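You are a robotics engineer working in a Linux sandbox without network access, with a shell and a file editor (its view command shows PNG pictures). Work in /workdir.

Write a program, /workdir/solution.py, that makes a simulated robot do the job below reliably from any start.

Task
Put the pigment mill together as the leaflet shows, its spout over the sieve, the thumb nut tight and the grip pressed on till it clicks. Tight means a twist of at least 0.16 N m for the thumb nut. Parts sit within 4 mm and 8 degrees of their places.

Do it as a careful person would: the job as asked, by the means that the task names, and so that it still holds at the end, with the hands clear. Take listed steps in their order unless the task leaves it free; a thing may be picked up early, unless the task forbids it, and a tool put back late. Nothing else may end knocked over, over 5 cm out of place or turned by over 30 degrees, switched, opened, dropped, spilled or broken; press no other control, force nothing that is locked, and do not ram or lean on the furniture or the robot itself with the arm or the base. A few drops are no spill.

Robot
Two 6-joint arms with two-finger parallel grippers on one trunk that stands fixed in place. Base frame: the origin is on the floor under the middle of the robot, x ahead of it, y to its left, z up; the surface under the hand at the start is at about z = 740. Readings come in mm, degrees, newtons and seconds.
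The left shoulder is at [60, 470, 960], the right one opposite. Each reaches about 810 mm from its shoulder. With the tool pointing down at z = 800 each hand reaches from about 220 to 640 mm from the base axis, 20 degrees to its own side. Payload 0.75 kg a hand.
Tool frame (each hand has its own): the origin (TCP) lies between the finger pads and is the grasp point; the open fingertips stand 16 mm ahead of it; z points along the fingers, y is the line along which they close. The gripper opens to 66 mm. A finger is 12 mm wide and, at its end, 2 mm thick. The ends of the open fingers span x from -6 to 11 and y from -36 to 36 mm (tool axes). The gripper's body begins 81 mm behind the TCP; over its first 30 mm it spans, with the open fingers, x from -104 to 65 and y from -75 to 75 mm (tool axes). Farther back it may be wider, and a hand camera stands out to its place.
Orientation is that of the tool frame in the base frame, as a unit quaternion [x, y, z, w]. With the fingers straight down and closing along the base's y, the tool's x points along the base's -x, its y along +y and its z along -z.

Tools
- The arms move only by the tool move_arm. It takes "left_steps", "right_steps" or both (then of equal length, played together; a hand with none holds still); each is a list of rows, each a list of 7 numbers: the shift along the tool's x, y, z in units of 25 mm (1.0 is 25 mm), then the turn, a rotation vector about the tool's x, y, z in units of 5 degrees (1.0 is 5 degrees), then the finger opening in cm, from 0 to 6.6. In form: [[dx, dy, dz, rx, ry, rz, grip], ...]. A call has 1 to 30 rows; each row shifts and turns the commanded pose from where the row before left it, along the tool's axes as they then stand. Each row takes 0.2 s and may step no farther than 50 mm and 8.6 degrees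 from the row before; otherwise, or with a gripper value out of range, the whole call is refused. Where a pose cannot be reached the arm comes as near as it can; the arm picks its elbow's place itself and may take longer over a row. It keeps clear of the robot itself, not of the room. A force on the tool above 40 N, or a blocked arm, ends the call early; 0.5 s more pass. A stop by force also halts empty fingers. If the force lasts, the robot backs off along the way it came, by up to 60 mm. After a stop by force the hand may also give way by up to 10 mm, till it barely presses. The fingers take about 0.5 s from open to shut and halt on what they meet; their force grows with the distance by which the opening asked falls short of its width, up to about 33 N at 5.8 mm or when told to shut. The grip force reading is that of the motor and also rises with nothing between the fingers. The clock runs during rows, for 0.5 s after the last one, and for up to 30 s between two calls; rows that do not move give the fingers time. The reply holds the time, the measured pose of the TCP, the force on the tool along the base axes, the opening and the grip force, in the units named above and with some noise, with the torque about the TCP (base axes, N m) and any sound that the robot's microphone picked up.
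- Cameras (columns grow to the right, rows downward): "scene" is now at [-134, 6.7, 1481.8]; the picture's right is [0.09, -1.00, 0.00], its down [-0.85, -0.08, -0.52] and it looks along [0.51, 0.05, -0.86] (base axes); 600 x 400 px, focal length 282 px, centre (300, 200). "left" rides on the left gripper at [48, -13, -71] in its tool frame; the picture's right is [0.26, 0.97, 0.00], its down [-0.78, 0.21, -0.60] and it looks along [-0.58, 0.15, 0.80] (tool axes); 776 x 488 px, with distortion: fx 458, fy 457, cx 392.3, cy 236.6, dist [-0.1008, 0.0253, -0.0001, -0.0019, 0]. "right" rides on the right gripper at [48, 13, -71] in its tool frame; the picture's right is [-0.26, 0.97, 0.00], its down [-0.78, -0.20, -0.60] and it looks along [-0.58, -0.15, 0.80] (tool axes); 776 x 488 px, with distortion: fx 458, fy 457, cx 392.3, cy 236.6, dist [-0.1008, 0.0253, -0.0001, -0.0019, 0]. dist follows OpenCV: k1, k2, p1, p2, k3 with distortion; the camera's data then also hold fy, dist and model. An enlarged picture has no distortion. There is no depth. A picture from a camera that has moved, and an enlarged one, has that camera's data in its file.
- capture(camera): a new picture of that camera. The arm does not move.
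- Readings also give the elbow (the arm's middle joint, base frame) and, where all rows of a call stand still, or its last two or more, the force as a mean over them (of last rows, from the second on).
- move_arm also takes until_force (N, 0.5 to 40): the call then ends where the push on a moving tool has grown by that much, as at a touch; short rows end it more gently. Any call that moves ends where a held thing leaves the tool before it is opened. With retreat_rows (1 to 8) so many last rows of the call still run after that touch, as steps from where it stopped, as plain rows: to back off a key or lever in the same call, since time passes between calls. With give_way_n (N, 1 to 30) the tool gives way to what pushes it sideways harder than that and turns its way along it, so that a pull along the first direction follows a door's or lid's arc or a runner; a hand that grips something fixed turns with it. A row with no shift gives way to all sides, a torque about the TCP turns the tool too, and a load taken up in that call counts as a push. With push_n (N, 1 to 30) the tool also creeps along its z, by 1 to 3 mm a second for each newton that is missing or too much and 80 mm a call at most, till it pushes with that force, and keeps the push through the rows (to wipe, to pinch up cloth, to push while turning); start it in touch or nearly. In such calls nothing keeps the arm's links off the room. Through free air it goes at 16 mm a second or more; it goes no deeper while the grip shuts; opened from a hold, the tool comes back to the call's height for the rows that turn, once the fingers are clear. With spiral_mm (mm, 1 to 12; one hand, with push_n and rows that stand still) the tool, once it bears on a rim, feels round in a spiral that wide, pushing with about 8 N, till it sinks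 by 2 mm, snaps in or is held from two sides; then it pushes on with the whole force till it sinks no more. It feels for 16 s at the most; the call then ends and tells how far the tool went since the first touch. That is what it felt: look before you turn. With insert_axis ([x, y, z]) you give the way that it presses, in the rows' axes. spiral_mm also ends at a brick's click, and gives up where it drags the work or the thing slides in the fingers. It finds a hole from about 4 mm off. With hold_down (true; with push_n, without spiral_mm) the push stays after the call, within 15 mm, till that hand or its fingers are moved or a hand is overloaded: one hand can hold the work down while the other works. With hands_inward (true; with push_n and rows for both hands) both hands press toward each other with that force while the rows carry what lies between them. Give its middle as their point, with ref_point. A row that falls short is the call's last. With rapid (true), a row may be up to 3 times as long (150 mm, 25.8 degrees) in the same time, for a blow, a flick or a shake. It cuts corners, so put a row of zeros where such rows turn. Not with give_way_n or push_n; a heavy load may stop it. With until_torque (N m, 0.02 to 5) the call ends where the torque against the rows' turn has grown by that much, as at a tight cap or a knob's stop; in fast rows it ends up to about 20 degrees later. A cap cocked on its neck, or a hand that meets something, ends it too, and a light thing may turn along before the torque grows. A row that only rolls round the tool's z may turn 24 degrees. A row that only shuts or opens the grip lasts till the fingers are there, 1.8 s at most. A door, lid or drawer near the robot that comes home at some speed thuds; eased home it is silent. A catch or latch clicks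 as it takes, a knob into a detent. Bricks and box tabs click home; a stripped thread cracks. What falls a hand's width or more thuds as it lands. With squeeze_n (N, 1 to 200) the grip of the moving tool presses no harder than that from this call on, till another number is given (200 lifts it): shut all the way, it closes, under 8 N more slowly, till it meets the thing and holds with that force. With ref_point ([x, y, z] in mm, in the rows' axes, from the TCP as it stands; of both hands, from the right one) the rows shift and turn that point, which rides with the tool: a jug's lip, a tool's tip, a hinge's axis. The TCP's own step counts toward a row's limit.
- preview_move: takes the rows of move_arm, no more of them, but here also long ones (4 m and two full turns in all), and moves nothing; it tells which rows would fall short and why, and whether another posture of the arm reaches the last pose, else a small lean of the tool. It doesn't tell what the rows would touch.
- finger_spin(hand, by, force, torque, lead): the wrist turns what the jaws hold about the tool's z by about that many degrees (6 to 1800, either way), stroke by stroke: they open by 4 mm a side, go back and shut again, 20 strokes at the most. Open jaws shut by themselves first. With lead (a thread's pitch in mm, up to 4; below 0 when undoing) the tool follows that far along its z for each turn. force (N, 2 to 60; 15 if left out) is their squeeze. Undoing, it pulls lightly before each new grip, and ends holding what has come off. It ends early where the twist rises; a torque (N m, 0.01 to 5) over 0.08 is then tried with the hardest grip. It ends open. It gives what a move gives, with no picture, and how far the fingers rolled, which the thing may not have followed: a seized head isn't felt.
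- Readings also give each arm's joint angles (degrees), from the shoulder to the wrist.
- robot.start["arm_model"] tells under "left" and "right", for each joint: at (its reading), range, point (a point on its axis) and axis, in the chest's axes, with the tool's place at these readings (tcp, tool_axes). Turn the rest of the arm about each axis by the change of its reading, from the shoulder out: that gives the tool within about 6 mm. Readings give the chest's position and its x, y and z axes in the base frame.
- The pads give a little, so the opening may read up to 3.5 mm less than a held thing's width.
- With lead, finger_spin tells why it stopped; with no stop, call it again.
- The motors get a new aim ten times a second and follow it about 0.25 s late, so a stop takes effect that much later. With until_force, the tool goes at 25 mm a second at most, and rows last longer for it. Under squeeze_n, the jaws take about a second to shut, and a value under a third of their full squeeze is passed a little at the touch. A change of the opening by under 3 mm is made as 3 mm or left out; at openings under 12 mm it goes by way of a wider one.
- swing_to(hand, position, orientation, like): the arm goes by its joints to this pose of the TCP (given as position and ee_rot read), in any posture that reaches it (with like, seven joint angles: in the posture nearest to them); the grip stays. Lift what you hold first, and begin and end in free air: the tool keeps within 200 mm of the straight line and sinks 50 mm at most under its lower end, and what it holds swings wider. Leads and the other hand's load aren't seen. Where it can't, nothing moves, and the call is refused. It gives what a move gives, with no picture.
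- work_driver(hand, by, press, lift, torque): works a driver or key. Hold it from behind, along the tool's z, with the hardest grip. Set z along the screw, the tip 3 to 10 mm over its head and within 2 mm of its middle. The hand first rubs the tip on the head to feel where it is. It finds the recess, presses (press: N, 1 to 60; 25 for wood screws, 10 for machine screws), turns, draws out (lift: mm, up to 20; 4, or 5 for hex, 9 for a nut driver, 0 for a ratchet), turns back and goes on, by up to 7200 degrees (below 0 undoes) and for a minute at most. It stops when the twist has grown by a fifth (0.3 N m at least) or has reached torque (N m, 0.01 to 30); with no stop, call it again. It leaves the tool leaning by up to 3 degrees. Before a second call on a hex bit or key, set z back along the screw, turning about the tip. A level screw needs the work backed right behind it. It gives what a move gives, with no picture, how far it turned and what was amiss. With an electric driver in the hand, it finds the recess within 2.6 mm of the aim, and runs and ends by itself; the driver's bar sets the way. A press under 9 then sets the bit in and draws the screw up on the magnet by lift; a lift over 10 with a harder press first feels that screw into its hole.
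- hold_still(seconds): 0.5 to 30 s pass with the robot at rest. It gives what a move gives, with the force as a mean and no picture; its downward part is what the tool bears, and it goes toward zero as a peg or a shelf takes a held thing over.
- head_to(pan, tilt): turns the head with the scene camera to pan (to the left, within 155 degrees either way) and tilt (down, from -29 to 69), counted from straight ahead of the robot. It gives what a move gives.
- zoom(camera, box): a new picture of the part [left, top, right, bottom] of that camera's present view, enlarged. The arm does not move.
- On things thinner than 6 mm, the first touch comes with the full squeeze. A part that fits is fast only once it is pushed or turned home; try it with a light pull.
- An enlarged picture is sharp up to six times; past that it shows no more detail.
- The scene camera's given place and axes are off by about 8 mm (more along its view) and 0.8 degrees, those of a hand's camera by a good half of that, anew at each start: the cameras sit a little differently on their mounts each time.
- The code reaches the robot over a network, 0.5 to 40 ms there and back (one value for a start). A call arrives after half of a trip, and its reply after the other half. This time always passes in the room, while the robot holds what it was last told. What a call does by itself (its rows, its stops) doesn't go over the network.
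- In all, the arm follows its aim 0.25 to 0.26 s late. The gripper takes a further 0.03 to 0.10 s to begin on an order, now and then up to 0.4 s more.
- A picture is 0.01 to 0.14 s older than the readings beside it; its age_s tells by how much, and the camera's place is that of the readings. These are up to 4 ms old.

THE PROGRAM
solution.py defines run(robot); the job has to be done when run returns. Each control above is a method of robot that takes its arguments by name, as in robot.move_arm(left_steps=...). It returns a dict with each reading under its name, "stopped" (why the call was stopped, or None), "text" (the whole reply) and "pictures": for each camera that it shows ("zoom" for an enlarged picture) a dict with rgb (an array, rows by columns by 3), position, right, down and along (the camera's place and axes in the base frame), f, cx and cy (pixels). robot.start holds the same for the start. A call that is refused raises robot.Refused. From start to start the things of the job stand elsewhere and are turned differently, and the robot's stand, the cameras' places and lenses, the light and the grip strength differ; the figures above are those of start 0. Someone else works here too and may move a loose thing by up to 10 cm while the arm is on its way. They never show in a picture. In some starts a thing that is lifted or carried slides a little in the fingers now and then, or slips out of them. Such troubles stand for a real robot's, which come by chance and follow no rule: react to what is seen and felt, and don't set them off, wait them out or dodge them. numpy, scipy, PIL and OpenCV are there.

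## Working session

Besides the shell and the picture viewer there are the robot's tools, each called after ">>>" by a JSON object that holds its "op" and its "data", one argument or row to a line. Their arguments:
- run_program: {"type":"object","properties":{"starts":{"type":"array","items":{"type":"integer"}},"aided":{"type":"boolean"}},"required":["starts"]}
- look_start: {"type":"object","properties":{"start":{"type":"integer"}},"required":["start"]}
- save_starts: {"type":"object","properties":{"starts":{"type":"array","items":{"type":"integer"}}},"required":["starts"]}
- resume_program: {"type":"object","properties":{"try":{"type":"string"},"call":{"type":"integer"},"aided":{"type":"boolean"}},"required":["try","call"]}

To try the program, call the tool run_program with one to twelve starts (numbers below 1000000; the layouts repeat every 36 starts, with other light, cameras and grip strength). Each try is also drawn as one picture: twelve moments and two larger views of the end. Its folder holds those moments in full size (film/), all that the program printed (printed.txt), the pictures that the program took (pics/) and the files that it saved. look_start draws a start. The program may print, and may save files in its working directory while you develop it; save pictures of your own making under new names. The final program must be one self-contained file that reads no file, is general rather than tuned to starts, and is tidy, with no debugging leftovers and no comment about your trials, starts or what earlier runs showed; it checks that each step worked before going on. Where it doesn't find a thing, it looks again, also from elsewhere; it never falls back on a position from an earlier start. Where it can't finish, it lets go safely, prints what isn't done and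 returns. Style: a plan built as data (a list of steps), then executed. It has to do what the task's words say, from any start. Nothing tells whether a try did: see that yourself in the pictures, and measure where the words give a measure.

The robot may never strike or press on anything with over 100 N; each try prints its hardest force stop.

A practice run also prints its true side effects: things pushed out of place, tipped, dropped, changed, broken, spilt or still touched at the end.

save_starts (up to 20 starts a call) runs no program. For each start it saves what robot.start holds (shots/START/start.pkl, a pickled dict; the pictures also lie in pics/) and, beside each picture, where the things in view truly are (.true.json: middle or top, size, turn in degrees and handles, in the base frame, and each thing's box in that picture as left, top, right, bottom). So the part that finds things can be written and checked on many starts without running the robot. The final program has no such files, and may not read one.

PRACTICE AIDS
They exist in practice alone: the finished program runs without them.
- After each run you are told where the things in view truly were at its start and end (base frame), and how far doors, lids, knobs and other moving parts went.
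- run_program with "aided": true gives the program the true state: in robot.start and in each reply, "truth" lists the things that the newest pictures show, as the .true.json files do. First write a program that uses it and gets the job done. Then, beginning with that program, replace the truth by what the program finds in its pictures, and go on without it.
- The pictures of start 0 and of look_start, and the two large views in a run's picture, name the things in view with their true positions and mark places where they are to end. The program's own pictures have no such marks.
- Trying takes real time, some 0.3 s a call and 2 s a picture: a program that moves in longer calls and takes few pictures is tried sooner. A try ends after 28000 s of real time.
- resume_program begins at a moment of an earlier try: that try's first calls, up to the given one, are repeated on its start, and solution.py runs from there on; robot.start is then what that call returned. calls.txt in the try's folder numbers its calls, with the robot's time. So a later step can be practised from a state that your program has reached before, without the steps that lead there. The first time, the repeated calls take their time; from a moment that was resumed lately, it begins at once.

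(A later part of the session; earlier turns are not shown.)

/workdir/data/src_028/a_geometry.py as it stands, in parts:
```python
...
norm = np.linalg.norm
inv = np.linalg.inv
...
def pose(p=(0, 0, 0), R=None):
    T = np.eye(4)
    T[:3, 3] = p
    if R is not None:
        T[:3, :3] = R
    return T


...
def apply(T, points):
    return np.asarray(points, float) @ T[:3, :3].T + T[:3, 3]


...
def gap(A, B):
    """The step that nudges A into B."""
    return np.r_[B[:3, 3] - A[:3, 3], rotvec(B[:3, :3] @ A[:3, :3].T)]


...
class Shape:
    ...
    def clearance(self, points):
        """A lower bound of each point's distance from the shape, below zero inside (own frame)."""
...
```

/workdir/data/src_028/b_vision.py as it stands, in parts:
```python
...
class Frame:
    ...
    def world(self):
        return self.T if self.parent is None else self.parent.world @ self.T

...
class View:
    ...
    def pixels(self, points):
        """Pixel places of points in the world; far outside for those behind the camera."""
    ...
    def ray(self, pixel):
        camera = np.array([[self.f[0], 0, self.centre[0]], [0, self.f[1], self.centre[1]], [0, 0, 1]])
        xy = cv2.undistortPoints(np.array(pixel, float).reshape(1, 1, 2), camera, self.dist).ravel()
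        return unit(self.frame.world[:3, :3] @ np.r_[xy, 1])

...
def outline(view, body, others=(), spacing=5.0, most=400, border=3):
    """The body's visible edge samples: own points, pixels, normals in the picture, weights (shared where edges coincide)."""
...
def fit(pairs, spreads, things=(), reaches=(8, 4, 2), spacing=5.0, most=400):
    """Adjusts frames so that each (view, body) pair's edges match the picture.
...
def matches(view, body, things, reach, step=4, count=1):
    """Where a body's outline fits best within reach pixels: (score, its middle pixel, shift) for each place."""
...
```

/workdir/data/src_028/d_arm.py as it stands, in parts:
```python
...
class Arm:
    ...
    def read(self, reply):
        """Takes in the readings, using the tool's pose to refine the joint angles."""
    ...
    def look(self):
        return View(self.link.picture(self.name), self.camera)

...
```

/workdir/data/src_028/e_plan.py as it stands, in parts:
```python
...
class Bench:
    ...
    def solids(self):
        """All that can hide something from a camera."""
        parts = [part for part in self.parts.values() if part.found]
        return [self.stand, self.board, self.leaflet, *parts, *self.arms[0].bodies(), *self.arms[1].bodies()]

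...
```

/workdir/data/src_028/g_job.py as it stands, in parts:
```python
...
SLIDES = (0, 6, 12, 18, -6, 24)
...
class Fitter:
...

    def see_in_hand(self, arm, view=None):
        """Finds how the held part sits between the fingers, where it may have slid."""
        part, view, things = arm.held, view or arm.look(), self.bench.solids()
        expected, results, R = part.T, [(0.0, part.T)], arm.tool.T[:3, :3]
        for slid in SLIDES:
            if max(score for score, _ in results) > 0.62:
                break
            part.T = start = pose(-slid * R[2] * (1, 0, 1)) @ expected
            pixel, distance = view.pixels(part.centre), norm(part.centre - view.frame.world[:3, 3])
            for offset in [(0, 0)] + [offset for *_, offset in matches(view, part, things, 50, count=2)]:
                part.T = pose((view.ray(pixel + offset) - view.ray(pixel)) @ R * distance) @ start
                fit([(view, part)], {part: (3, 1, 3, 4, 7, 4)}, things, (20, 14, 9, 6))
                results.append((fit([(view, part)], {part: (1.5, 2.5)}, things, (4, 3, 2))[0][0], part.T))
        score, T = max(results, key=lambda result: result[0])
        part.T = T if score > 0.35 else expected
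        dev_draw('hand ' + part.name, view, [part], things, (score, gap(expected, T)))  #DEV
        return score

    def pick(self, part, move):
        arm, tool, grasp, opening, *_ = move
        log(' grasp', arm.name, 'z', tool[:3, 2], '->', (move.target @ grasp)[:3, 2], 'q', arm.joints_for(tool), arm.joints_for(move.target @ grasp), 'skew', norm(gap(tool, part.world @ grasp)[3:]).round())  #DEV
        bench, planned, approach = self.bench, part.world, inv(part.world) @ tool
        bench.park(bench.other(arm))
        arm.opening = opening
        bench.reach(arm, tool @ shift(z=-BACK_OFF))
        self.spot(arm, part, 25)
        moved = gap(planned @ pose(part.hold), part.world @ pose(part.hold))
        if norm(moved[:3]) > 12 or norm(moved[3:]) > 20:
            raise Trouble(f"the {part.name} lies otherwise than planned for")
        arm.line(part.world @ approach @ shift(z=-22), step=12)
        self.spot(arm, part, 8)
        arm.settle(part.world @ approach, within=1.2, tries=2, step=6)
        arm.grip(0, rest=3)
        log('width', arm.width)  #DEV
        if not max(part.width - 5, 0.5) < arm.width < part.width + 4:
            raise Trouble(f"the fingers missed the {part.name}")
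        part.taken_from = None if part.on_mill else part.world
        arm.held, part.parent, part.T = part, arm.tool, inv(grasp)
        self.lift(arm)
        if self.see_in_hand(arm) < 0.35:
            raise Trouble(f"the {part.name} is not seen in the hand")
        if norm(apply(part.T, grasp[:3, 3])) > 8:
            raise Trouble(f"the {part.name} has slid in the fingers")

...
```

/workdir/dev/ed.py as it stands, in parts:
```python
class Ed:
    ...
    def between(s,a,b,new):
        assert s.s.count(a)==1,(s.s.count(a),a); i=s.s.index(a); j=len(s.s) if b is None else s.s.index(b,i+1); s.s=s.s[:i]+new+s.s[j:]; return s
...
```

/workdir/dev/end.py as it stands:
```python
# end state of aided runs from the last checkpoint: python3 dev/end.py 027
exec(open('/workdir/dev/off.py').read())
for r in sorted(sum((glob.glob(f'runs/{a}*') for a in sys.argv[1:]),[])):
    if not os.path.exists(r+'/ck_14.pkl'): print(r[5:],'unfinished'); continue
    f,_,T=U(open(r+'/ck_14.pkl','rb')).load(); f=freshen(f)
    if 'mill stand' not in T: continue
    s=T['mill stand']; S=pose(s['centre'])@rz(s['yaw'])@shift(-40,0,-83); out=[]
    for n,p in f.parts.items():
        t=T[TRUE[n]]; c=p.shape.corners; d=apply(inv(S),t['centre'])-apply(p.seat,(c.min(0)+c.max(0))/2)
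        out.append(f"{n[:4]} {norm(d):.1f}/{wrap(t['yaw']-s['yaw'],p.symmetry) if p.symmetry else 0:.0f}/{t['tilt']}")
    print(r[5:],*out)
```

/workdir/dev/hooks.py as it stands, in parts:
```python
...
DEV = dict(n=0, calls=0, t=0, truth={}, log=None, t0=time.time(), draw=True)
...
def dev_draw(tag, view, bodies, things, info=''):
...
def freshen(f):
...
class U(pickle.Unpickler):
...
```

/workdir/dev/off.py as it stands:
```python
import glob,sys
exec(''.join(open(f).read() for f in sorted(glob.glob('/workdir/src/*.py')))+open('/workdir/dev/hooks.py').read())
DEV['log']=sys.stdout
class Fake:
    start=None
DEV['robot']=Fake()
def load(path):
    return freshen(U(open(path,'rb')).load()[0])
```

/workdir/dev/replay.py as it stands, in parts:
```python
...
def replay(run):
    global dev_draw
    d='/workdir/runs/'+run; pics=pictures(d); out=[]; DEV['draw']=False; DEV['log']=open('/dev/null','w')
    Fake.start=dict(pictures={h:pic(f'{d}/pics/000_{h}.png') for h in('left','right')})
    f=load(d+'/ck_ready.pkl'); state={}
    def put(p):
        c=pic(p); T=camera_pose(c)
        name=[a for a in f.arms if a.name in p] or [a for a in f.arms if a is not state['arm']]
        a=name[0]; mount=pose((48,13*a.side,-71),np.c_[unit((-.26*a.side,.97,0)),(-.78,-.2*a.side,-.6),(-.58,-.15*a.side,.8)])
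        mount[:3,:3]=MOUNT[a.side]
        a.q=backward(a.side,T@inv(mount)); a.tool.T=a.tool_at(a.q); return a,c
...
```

View /tmp/m.jpg

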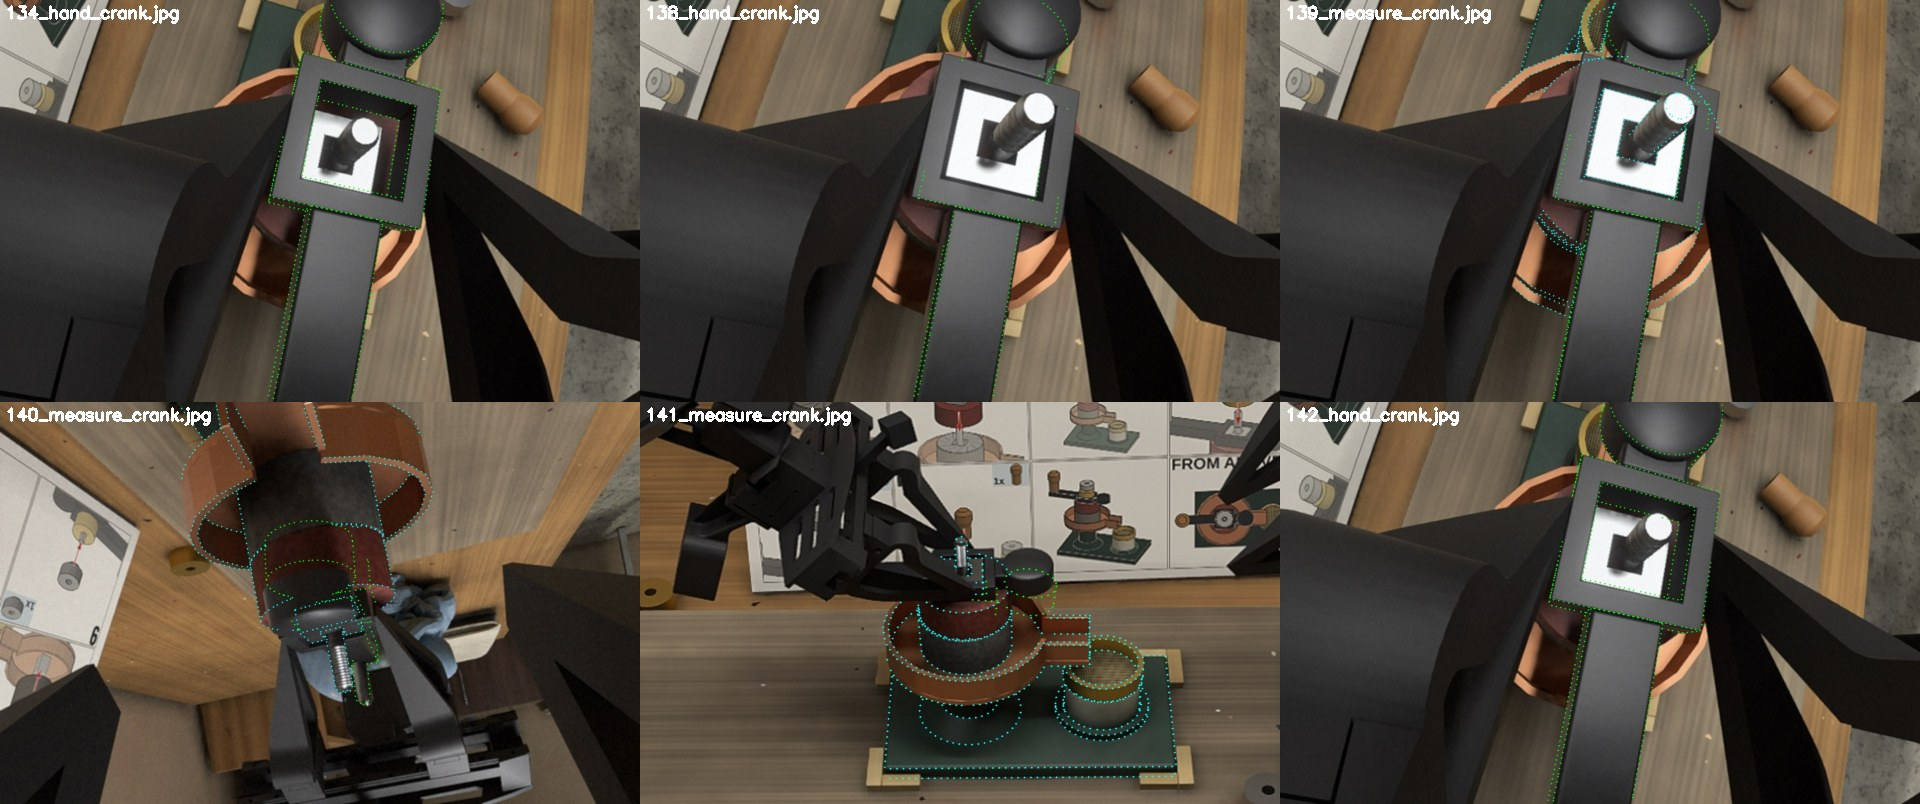

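```bash
cd /workdir && cat dev/ed.py && cat > /tmp/p1.py <<'EOF'
import sys
sys.path.insert(0,'dev'); from ed import Ed
with Ed('src/g_job.py') as e:
    e.between('    def see_in_hand(self', '    def pick(self', '''    def see_in_hand(self, arm, view=None):
        """Finds how the held part sits between the fingers, where it may have slid. Returns how well it matches."""
        part, view, things = arm.held, view or arm.look(), self.bench.solids()
        expected, results, R = part.T, [(0.0, 0.0, part.T)], arm.tool.T[:3, :3]
        in_view = max(len(outline(view, part, things)[0]), 1)
        pads = np.array([(x, side * arm.width / 2, z) for x in (-3, 7) for side in (-1, 1) for z in (0, 8, 16)])
        for slid in SLIDES:
            if max(result[0] for result in results) > 0.6:
                break
            part.T = start = pose(-slid * R[2] * (1, 0, 1)) @ expected
            pixel, distance = view.pixels(part.centre), norm(part.centre - view.frame.world[:3, 3])
            for offset in [(0, 0)] + [offset for *_, offset in matches(view, part, things, 50, count=2)]:
                part.T = pose((view.ray(pixel + offset) - view.ray(pixel)) @ R * distance) @ start
                fit([(view, part)], {part: (3, 1, 3, 4, 7, 4)}, things, (20, 14, 9, 6))
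                score, count = fit([(view, part)], {part: (1.5, 2.5)}, things, (4, 3, 2))[0]
                if part.shape.clearance(apply(inv(part.T), pads)).min() < 2:
                    results.append((score * min(0.1 + count / in_view, 1) - 0.005 * norm(gap(expected, part.T)[:3]), score, part.T))
        _, score, T = max(results, key=lambda result: result[0])
        part.T = T if score > 0.35 else expected
        dev_draw('hand ' + part.name, view, [part], things, (score, gap(expected, T)))  #DEV
        return score

''')
EOF
cp src/g_job.py /tmp/g_old.py; python3 /tmp/p1.py && sed -n '/def see_in_hand/,/def pick/p' src/g_job.py | tail -5
cat > dev/hand.py <<'EOF'
exec(open('/workdir/dev/off.py').read())
import re
DEV['draw']=False; DEV['log']=open('/dev/null','w')
old=open('/tmp/g_old.py').read(); src=old[old.index('    def see_in_hand'):old.index('    def pick(self')]
ns=dict(globals()); exec('class O:\n'+src,ns); old_see=ns['O'].see_in_hand
pat,N=sys.argv[1],int(sys.argv[2])
files=sorted(glob.glob(pat)); rng=np.random.default_rng(0); rng.shuffle(files)
stats={}; n=0
for p in files:
    f,arm,part,views,rough,truth=U(open(p,'rb')).load(); freshen(f)
    if arm.held is not part: continue
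    n+=1
    if n>N: break
    T0=part.T; R=arm.tool.T[:3,:3]
    if 'start73' in p or 'start77' in p or 'start85' in p: pass
    out=[]
    for slid in [0]+([float(rng.uniform(3,10))] if len(sys.argv)>3 else []):
        for name,fn in (('old',old_see),('new',Fitter.see_in_hand)):
            part.T=pose(slid*R[2]*(1,0,1))@T0
            s=fn(f,arm,views[0]); g=gap(T0,part.T); d=norm(g[:3])
            stats.setdefault((part.name,slid>0,name),[]).append(d); out.append((name,round(slid,1),round(s,2),round(d,1)))
    if max(o[3] for o in out)>3.5: print(p[-32:],out,flush=True)
for k in sorted(stats): print(k,len(stats[k]),'median %.2f'%np.median(stats[k]),'bad',sum(np.array(stats[k])>3.5))
EOF
time python3 dev/hand.py 'runs/028_start7[37]/c/*crank*' 100
```

```text
class Ed:
    def __init__(s,p): s.p='/workdir/'+p; s.s=open(s.p).read()
    def rep(s,a,b):
        assert s.s.count(a)==1,(s.s.count(a),a); s.s=s.s.replace(a,b); return s
    def between(s,a,b,new):
        assert s.s.count(a)==1,(s.s.count(a),a); i=s.s.index(a); j=len(s.s) if b is None else s.s.index(b,i+1); s.s=s.s[:i]+new+s.s[j:]; return s
    def __enter__(s): return s
    def __exit__(s,t,*a):
        if t is None: open(s.p,'w').write(s.s)
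        part.T = T if score > 0.35 else expected
        dev_draw('hand ' + part.name, view, [part], things, (score, gap(expected, T)))  #DEV
        return score

    def pick(self, part, move):
uns/028_start73/c/0380_crank.pkl [('old', 0, 0.62, np.float64(10.6)), ('new', 0, 0.62, np.float64(10.6))]
uns/028_start77/c/0420_crank.pkl [('old', 0, 0.71, np.float64(12.6)), ('new', 0, 0.58, np.float64(2.3))]
uns/028_start77/c/0414_crank.pkl [('old', 0, 0.62, np.float64(9.4)), ('new', 0, 0.62, np.float64(9.4))]
uns/028_start73/c/0376_crank.pkl [('old', 0, 0.73, np.float64(12.1)), ('new', 0, 0.61, np.float64(2.7))]
uns/028_start73/c/0411_crank.pkl [('old', 0, 0.74, np.float64(11.1)), ('new', 0, 0.58, np.float64(1.2))]
uns/028_start77/c/0410_crank.pkl [('old', 0, 0.7, np.float64(12.5)), ('new', 0, 0.59, np.float64(1.7))]
uns/028_start77/c/0401_crank.pkl [('old', 0, 0.69, np.float64(11.7)), ('new', 0, 0.59, np.float64(1.8))]
uns/028_start77/c/0430_crank.pkl [('old', 0, 0.64, np.float64(10.6)), ('new', 0, 0.6, np.float64(1.7))]
uns/028_start77/c/0483_crank.pkl [('old', 0, 0.62, np.float64(15.0)), ('new', 0, 0.62, np.float64(1.3))]
uns/028_start77/c/0405_crank.pkl [('old', 0, 0.62, np.float64(7.5)), ('new', 0, 0.62, np.float64(7.5))]
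uns/028_start77/c/0506_crank.pkl [('old', 0, 0.7, np.float64(12.3)), ('new', 0, 0.61, np.float64(2.4))]
uns/028_start73/c/0390_crank.pkl [('old', 0, 0.62, np.float64(10.6)), ('new', 0, 0.62, np.float64(10.6))]
uns/028_start77/c/0424_crank.pkl [('old', 0, 0.57, np.float64(17.5)), ('new', 0, 0.55, np.float64(8.6))]
uns/028_start77/c/0510_crank.pkl [('old', 0, 0.57, np.float64(9.4)), ('new', 0, 0.57, np.float64(9.1))]
uns/028_start73/c/0400_crank.pkl [('old', 0, 0.64, np.float64(12.1)), ('new', 0, 0.64, np.float64(12.1))]
uns/028_start73/c/0396_crank.pkl [('old', 0, 0.63, np.float64(14.3)), ('new', 0, 0.57, np.float64(2.5))]
uns/028_start73/c/0386_crank.pkl [('old', 0, 0.72, np.float64(11.8)), ('new', 0, 0.55, np.float64(2.0))]
uns/028_start73/c/0469_crank.pkl [('old', 0, 0.73, np.float64(13.4)), ('new', 0, 0.61, np.float64(3.2))]
uns/028_start77/c/0497_crank.pkl [('old', 0, 0.62, np.float64(7.1)), ('new', 0, 0.62, np.float64(7.1))]
uns/028_start73/c/0473_crank.pkl [('old', 0, 0.71, np.float64(12.5)), ('new', 0, 0.59, np.float64(2.2))]
uns/028_start77/c/0487_crank.pkl [('old', 0, 0.67, np.float64(13.1)), ('new', 0, 0.67, np.float64(13.1))]
('crank', False, 'new') 38 median 1.67 bad 9
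('crank', False, 'old') 38 median 8.46 bad 21
real	1m38.329s
user	1m38.403s
sys	0m0.383s
```

```bash
cd /workdir && (python3 dev/hand.py 'runs/028_start*/c/*' 130 slid > /tmp/hand.txt 2>&1 &) ; for r in runs/027_start* runs/028_start*; do echo "== $r"; grep -h "square\|SEATED crank\|SEATED runner\|SEATED grip" $r/log.txt | cut -d']' -f2- | cut -c1-175; done | tail -110; python3 dev/end.py 028
```

```text
 SEATED crank [-1.19  0.71 -0.12  0.36  0.16  0.9 ] true [-17.  -1. 149.] yaw 1 tilt 0 | mine [-17.03  -1.39 149.08] yaw 0.9 tilt 0.4
 SEATED grip [-1.68  0.39  0.16 -0.05  0.12  0.  ] true [-79.  -2. 168.] yaw -168 tilt 0 | mine [-79.02  -1.62 168.26] yaw 71.0 tilt 0.1
== runs/027_start52
 square -0.23901008843064445
 SEATED runner stone [ 0.32 -0.37 -0.05  0.1   0.1  -0.16] true [  0.   1. 124.] yaw 0 tilt 0 | mine [  0.4    0.36 123.88] yaw -0.2 tilt 0.1
 square 0.2478483699866977
 SEATED crank [ 1.19 -1.17  0.15  0.2  -0.18  0.  ] true [-15.   1. 149.] yaw 0 tilt 0 | mine [-15.2    1.14 149.31] yaw 0.0 tilt 0.3
== runs/027_start73
 square -1.060230776423162
 square -0.499408580030202
 SEATED runner stone [ 0.62 -0.25  0.21  0.28 -0.01  0.79] true [  0.   1. 124.] yaw 1 tilt 0 | mine [  0.33   0.61 124.14] yaw 0.8 tilt 0.3
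 square -0.8605548299474205
 square -0.023195225877110738
 SEATED crank [-0.11  0.31 -0.22  0.05  0.04  0.04] true [-17.   0. 149.] yaw 0 tilt 0 | mine [-16.72  -0.11 148.89] yaw 0.0 tilt 0.1
== runs/027_start77
== runs/027_start80
== runs/027_start81
 square 0.07443534183408237
 SEATED runner stone [ 0.28  0.53  0.09  0.17 -0.23 -0.39] true [ -1.   0. 124.] yaw 0 tilt 0 | mine [ -0.48   0.21 124.02] yaw -0.4 tilt 0.3
 square 0.6163622973530763
 SEATED crank [ 1.18  0.05  0.04 -0.02 -0.25 -0.59] true [-17.   1. 149.] yaw 0 tilt 0 | mine [-16.49   1.27 149.13] yaw -0.6 tilt 0.3
 SEATED grip [ 1.04  0.09  1.78  0.13 -0.5   0.  ] true [-79.   2. 169.] yaw 166 tilt 0 | mine [-78.63   0.83 169.88] yaw 110.2 tilt 0.5
== runs/027_start82
 square 0.06216767921161812
 SEATED runner stone [ 0.31 -0.68 -0.01 -0.13 -0.02  0.07] true [  1.   1. 124.] yaw 1 tilt 0 | mine [  0.64   0.3  123.91] yaw 0.1 tilt 0.1
 square -1.7473346377553836
 square 0.17385748946094035
 SEATED crank [ 1.16 -0.95 -0.31  0.46 -0.05 -0.15] true [-16.   1. 149.] yaw 0 tilt 0 | mine [-15.32   1.18 148.93] yaw -0.2 tilt 0.5
 SEATED grip [ 0.49 -0.81  0.3   0.01  0.04  0.  ] true [-77.   2. 168.] yaw -37 tilt 0 | mine [-77.78   0.51 168.4 ] yaw -160.8 tilt 0.0
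== runs/027_start83
 square 0.568573073369709
 SEATED runner stone [-0.54 -0.61  0.12  0.03 -0.12 -0.24] true [  1.  -1. 124.] yaw 1 tilt 0 | mine [  0.62  -0.58 124.04] yaw -0.2 tilt 0.1
 square -0.8655354154561444
 square -0.38427984049890623
 SEATED crank [-0.67 -1.06 -0.26  0.3  -0.3   0.3 ] true [-15.  -1. 149.] yaw 1 tilt 0 | mine [-15.28  -0.86 148.92] yaw 0.3 tilt 0.4
 SEATED grip [-1.44 -0.86  1.4  -0.54 -0.44 -0.  ] true [-77.  -2. 169.] yaw -95 tilt 0 | mine [-77.98  -1.63 169.5 ] yaw 169.7 tilt 0.7
== runs/027_start89
 square 1.481338754146211
 square 0.16166806529019093
 SEATED runner stone [-0.21 -0.7   0.26  0.1   0.13  0.62] true [  1.   0. 124.] yaw 1 tilt 0 | mine [  0.72  -0.18 124.18] yaw 0.6 tilt 0.2
 square -0.9721509807373659
 square -0.006535620839948617
 SEATED crank [ 0.65 -0.18  0.13  0.29 -0.25  0.02] true [-16.   1. 149.] yaw 0 tilt 0 | mine [-16.15   0.56 149.31] yaw 0.0 tilt 0.4
 SEATED grip [ 1.78 -0.53  1.55  0.03 -0.08 -0.  ] true [-77.96  -3.06 169.  ] yaw -139 tilt 0 | mine [-78.04   1.74 169.65] yaw -162.3 tilt 0.1
== runs/028_start52
 square -0.08326526094569561
 SEATED runner stone [ 0.55  0.56 -0.07 -0.13 -0.08  0.32] true [  0.   1. 124.] yaw 1 tilt 0 | mine [ -0.6    0.52 123.85] yaw 0.3 tilt 0.2
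 square -1.5023834161661582
 square -0.07126806283452033
 SEATED crank [ 1.06  0.49  0.14  0.13 -0.16  0.25] true [-17.   1. 149.] yaw 0 tilt 0 | mine [-16.88   0.94 149.28] yaw 0.2 tilt 0.2
 SEATED grip [-0.07  0.67  1.76  0.04 -0.23 -0.  ] true [-79.   1. 169.] yaw 48 tilt 0 | mine [-79.25  -0.17 169.86] yaw 80.1 tilt 0.2
== runs/028_start73
 square -0.7312604929008665
 SEATED runner stone [ 0.49 -0.49  0.19  0.28 -0.04  1.12] true [  1.   1. 124.] yaw 1 tilt 0 | mine [  0.58   0.48 124.11] yaw 1.1 tilt 0.3
 square -3.0610504988928913
 square -0.11445401399865732
 SEATED crank [ 0.65 -0.35  0.03  0.17  0.09  0.13] true [-17.   1. 149.] yaw 0 tilt 0 | mine [-16.02   0.64 149.18] yaw 0.1 tilt 0.2
 SEATED grip [-0.73  0.81  1.75  0.1   0.09  0.  ] true [-78.   1. 169.] yaw -95 tilt 0 | mine [-79.37  -0.69 169.85] yaw 170.1 tilt 0.1
== runs/028_start74
 square 0.14853366914726446
 SEATED runner stone [-0.26  0.61  0.15  0.26 -0.03  0.11] true [  0.   0. 124.] yaw 0 tilt 0 | mine [ -0.53  -0.27 124.08] yaw 0.1 tilt 0.3
 square -0.8999695741754884
 square -0.14799673160774404
 SEATED crank [1.28 1.3  0.02 0.5  0.08 0.08] true [-18.   2. 149.] yaw 0 tilt 0 | mine [-17.56   1.28 149.26] yaw 0.1 tilt 0.5
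 SEATED grip [ 0.18  0.63  0.   -0.21  0.08 -0.  ] true [-79.   1. 168.] yaw -78 tilt 0 | mine [-79.33   0.22 168.1 ] yaw -159.6 tilt 0.2
== runs/028_start75
 square -0.13096791580654984
 SEATED runner stone [ 0.29  0.24  0.31  0.15 -0.04  0.65] true [  0.   1. 124.] yaw 1 tilt 0 | mine [ -0.19   0.28 124.24] yaw 0.7 tilt 0.2
 square 0.44956290170512236
 SEATED crank [ 0.21  0.08  0.09  0.22 -0.06 -0.3 ] true [-16.   1. 149.] yaw 0 tilt 0 | mine [-16.43   0.27 149.25] yaw -0.3 tilt 0.2
 SEATED grip [0.07 0.97 1.57 0.17 0.07 0.  ] true [-78.   1. 169.] yaw -43 tilt 0 | mine [-79.5    0.11 169.67] yaw -160.6 tilt 0.2
== runs/028_start76
 square 0.7279586345086416
 SEATED runner stone [ 0.06 -0.69  0.1  -0.1   0.12 -0.53] true [  1.   1. 124.] yaw 0 tilt 0 | mine [  0.66   0.09 124.02] yaw -0.5 tilt 0.2
 square -1.0139866332715681
 square -0.005156282127621525
 SEATED crank [ 1.07 -1.05 -0.07  0.25 -0.22  1.51] true [-15.   1. 149.] yaw 1 tilt 0 | mine [-15.29   0.57 149.1 ] yaw 1.5 tilt 0.3
 SEATED grip [-3.1  -1.3   0.23 -0.21 -0.29 -0.  ] true [-77.  -3. 168.] yaw 120 tilt 0 | mine [-77.4   -3.23 168.33] yaw -148.3 tilt 0.4
== runs/028_start77
 square 0.2921229891179758
 SEATED runner stone [ 0.85 -0.52  0.25 -0.03 -0.17 -0.33] true [  1.   1. 124.] yaw 0 tilt 0 | mine [  0.51   0.8  124.17] yaw -0.3 tilt 0.2
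 square -0.1307434071864917
 SEATED crank [ 0.8  -0.38 -0.22  0.02  0.01  0.18] true [-16.   0. 149.] yaw 0 tilt 0 | mine [-16.03   0.75 148.88] yaw 0.2 tilt 0.0
 SEATED grip [-0.67  0.64  0.62  0.32 -0.18 -0.  ] true [-79.   1. 168.] yaw -115 tilt 0 | mine [-79.11  -0.75 168.71] yaw 90.3 tilt 0.4
== runs/028_start78
 square -0.05764210712530292
 SEATED runner stone [ 0.21 -0.97  0.15 -0.12  0.12  0.33] true [  1.   0. 124.] yaw 2 tilt 0 | mine [  0.93   0.23 124.07] yaw 0.3 tilt 0.2
 square -0.6337053872172737
 SEATED crank [-0.1  -0.97 -0.11 -0.41  0.2   0.69] true [-16.   0. 149.] yaw 2 tilt 0 | mine [-15.58  -0.24 148.87] yaw 0.7 tilt 0.5
 SEATED grip [-1.44 -0.4   1.5   0.06 -0.46 -0.  ] true [-78.  -2. 169.] yaw 134 tilt 0 | mine [-78.19  -1.65 169.59] yaw 70.3 tilt 0.5
== runs/028_start80
 square -0.5800227010527085
 SEATED runner stone [ 0.65  0.23  0.02 -0.29  0.01  0.35] true [ -1.   1. 124.] yaw 0 tilt 0 | mine [ -0.31   0.65 123.94] yaw 0.3 tilt 0.3
 square -1.1608848398192164
 square -0.10587169273538743
 SEATED crank [-0.4   0.16  0.13  0.26 -0.06  0.04] true [-17.   0. 149.] yaw 0 tilt 0 | mine [-16.5   -0.43 149.31] yaw 0.0 tilt 0.3
 SEATED grip [ 0.23 -0.26  1.7  -0.32 -0.01 -0.  ] true [-78.   1. 169.] yaw -145 tilt 0 | mine [-78.48   0.22 169.8 ] yaw 150.6 tilt 0.3
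== runs/028_start84
 square -0.7379424117663355
 SEATED runner stone [ 0.12 -0.48 -0.08 -0.26 -0.15 -0.35] true [  0.   0. 124.] yaw 1 tilt 0 | mine [  0.4    0.07 123.84] yaw -0.3 tilt 0.3
 square -0.489322972020597
 SEATED crank [-0.16 -0.23  0.    0.22 -0.39  0.95] true [-17.   0. 149.] yaw 1 tilt 0 | mine [-16.12  -0.56 149.17] yaw 0.9 tilt 0.4
 SEATED grip [-0.8  -0.09  0.13 -0.21 -0.17 -0.  ] true [-77.  -1. 168.] yaw -36 tilt 0 | mine [-78.6   -0.87 168.23] yaw -159.0 tilt 0.3
== runs/028_start85
 square 2.4862649807843646
 square -0.3901985850986799
 SEATED runner stone [-0.67 -0.38 -0.05 -0.21 -0.02  0.63] true [  1.   0. 124.] yaw 1 tilt 0 | mine [  0.31  -0.67 123.87] yaw 0.6 tilt 0.2
 square -1.5082286778937959
 square 0.28563328155361944
 SEATED crank [-0.38 -1.4  -0.34  0.42 -0.07 -0.25] true [-15.   0. 149.] yaw 0 tilt 0 | mine [-14.89  -0.34 148.88] yaw -0.2 tilt 0.4
028_start52 cup 1.4/0/0 siev 2.5/0/0 pan 0.6/0/0 bed  1.1/0/0 runn 1.4/1/0 cran 1.2/0/0 coll 1.0/0/0 thum 0.6/0/0 grip 1.2/0/0
028_start73 cup 1.1/0/0 siev 1.1/0/0 pan 1.6/-1/0 bed  1.1/-1/0 runn 1.0/2/0 cran 2.1/0/0 coll 1.0/0/0 thum 1.1/0/0 grip 2.1/0/0
028_start74 cup 0.8/0/0 siev 0.8/0/0 pan 0.6/0/0 bed  1.1/0/0 runn 0.1/-1/0 cran 0.6/0/0 coll 1.0/0/0 thum 0.6/0/0 grip 1.1/0/0
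028_start75 cup 1.3/0/0 siev 1.3/0/0 pan 0.6/-1/0 bed  1.1/0/0 runn 0.1/1/0 cran 0.6/0/0 coll 0.1/0/0 thum 0.6/0/0 grip 0.4/0/0
028_start76 cup 1.1/0/0 siev 1.1/0/0 pan 1.0/0/0 bed  0.4/1/0 runn 1.0/1/0 cran 1.7/2/0 coll 0.1/0/0 thum 0.6/0/0 grip 3.4/0/0
028_start77 cup 1.4/0/0 siev 2.3/0/0 pan 1.2/0/0 bed  1.1/0/0 runn 1.4/0/0 cran 1.2/0/0 coll 1.0/0/0 thum 0.6/0/0 grip 1.1/0/0
028_start78 cup 1.7/0/0 siev 3.1/0/0 pan 1.0/1/0 bed  1.1/1/0 runn 0.1/1/0 cran 0.4/1/0 coll 1.0/0/0 thum 0.6/0/0 grip 2.1/0/0
028_start80 cup 0.5/0/0 siev 1.3/0/0 pan 1.2/0/0 bed  1.1/-1/0 runn 1.0/0/0 cran 1.1/0/0 coll 1.0/0/0 thum 0.6/0/0 grip 1.2/0/0
028_start84 cup 1.1/0/0 siev 1.1/0/0 pan 1.2/0/0 bed  1.1/0/0 runn 1.0/1/0 cran 0.4/1/0 coll 1.4/0/0 thum 0.6/0/0 grip 1.9/0/0
028_start85 unfinished
```

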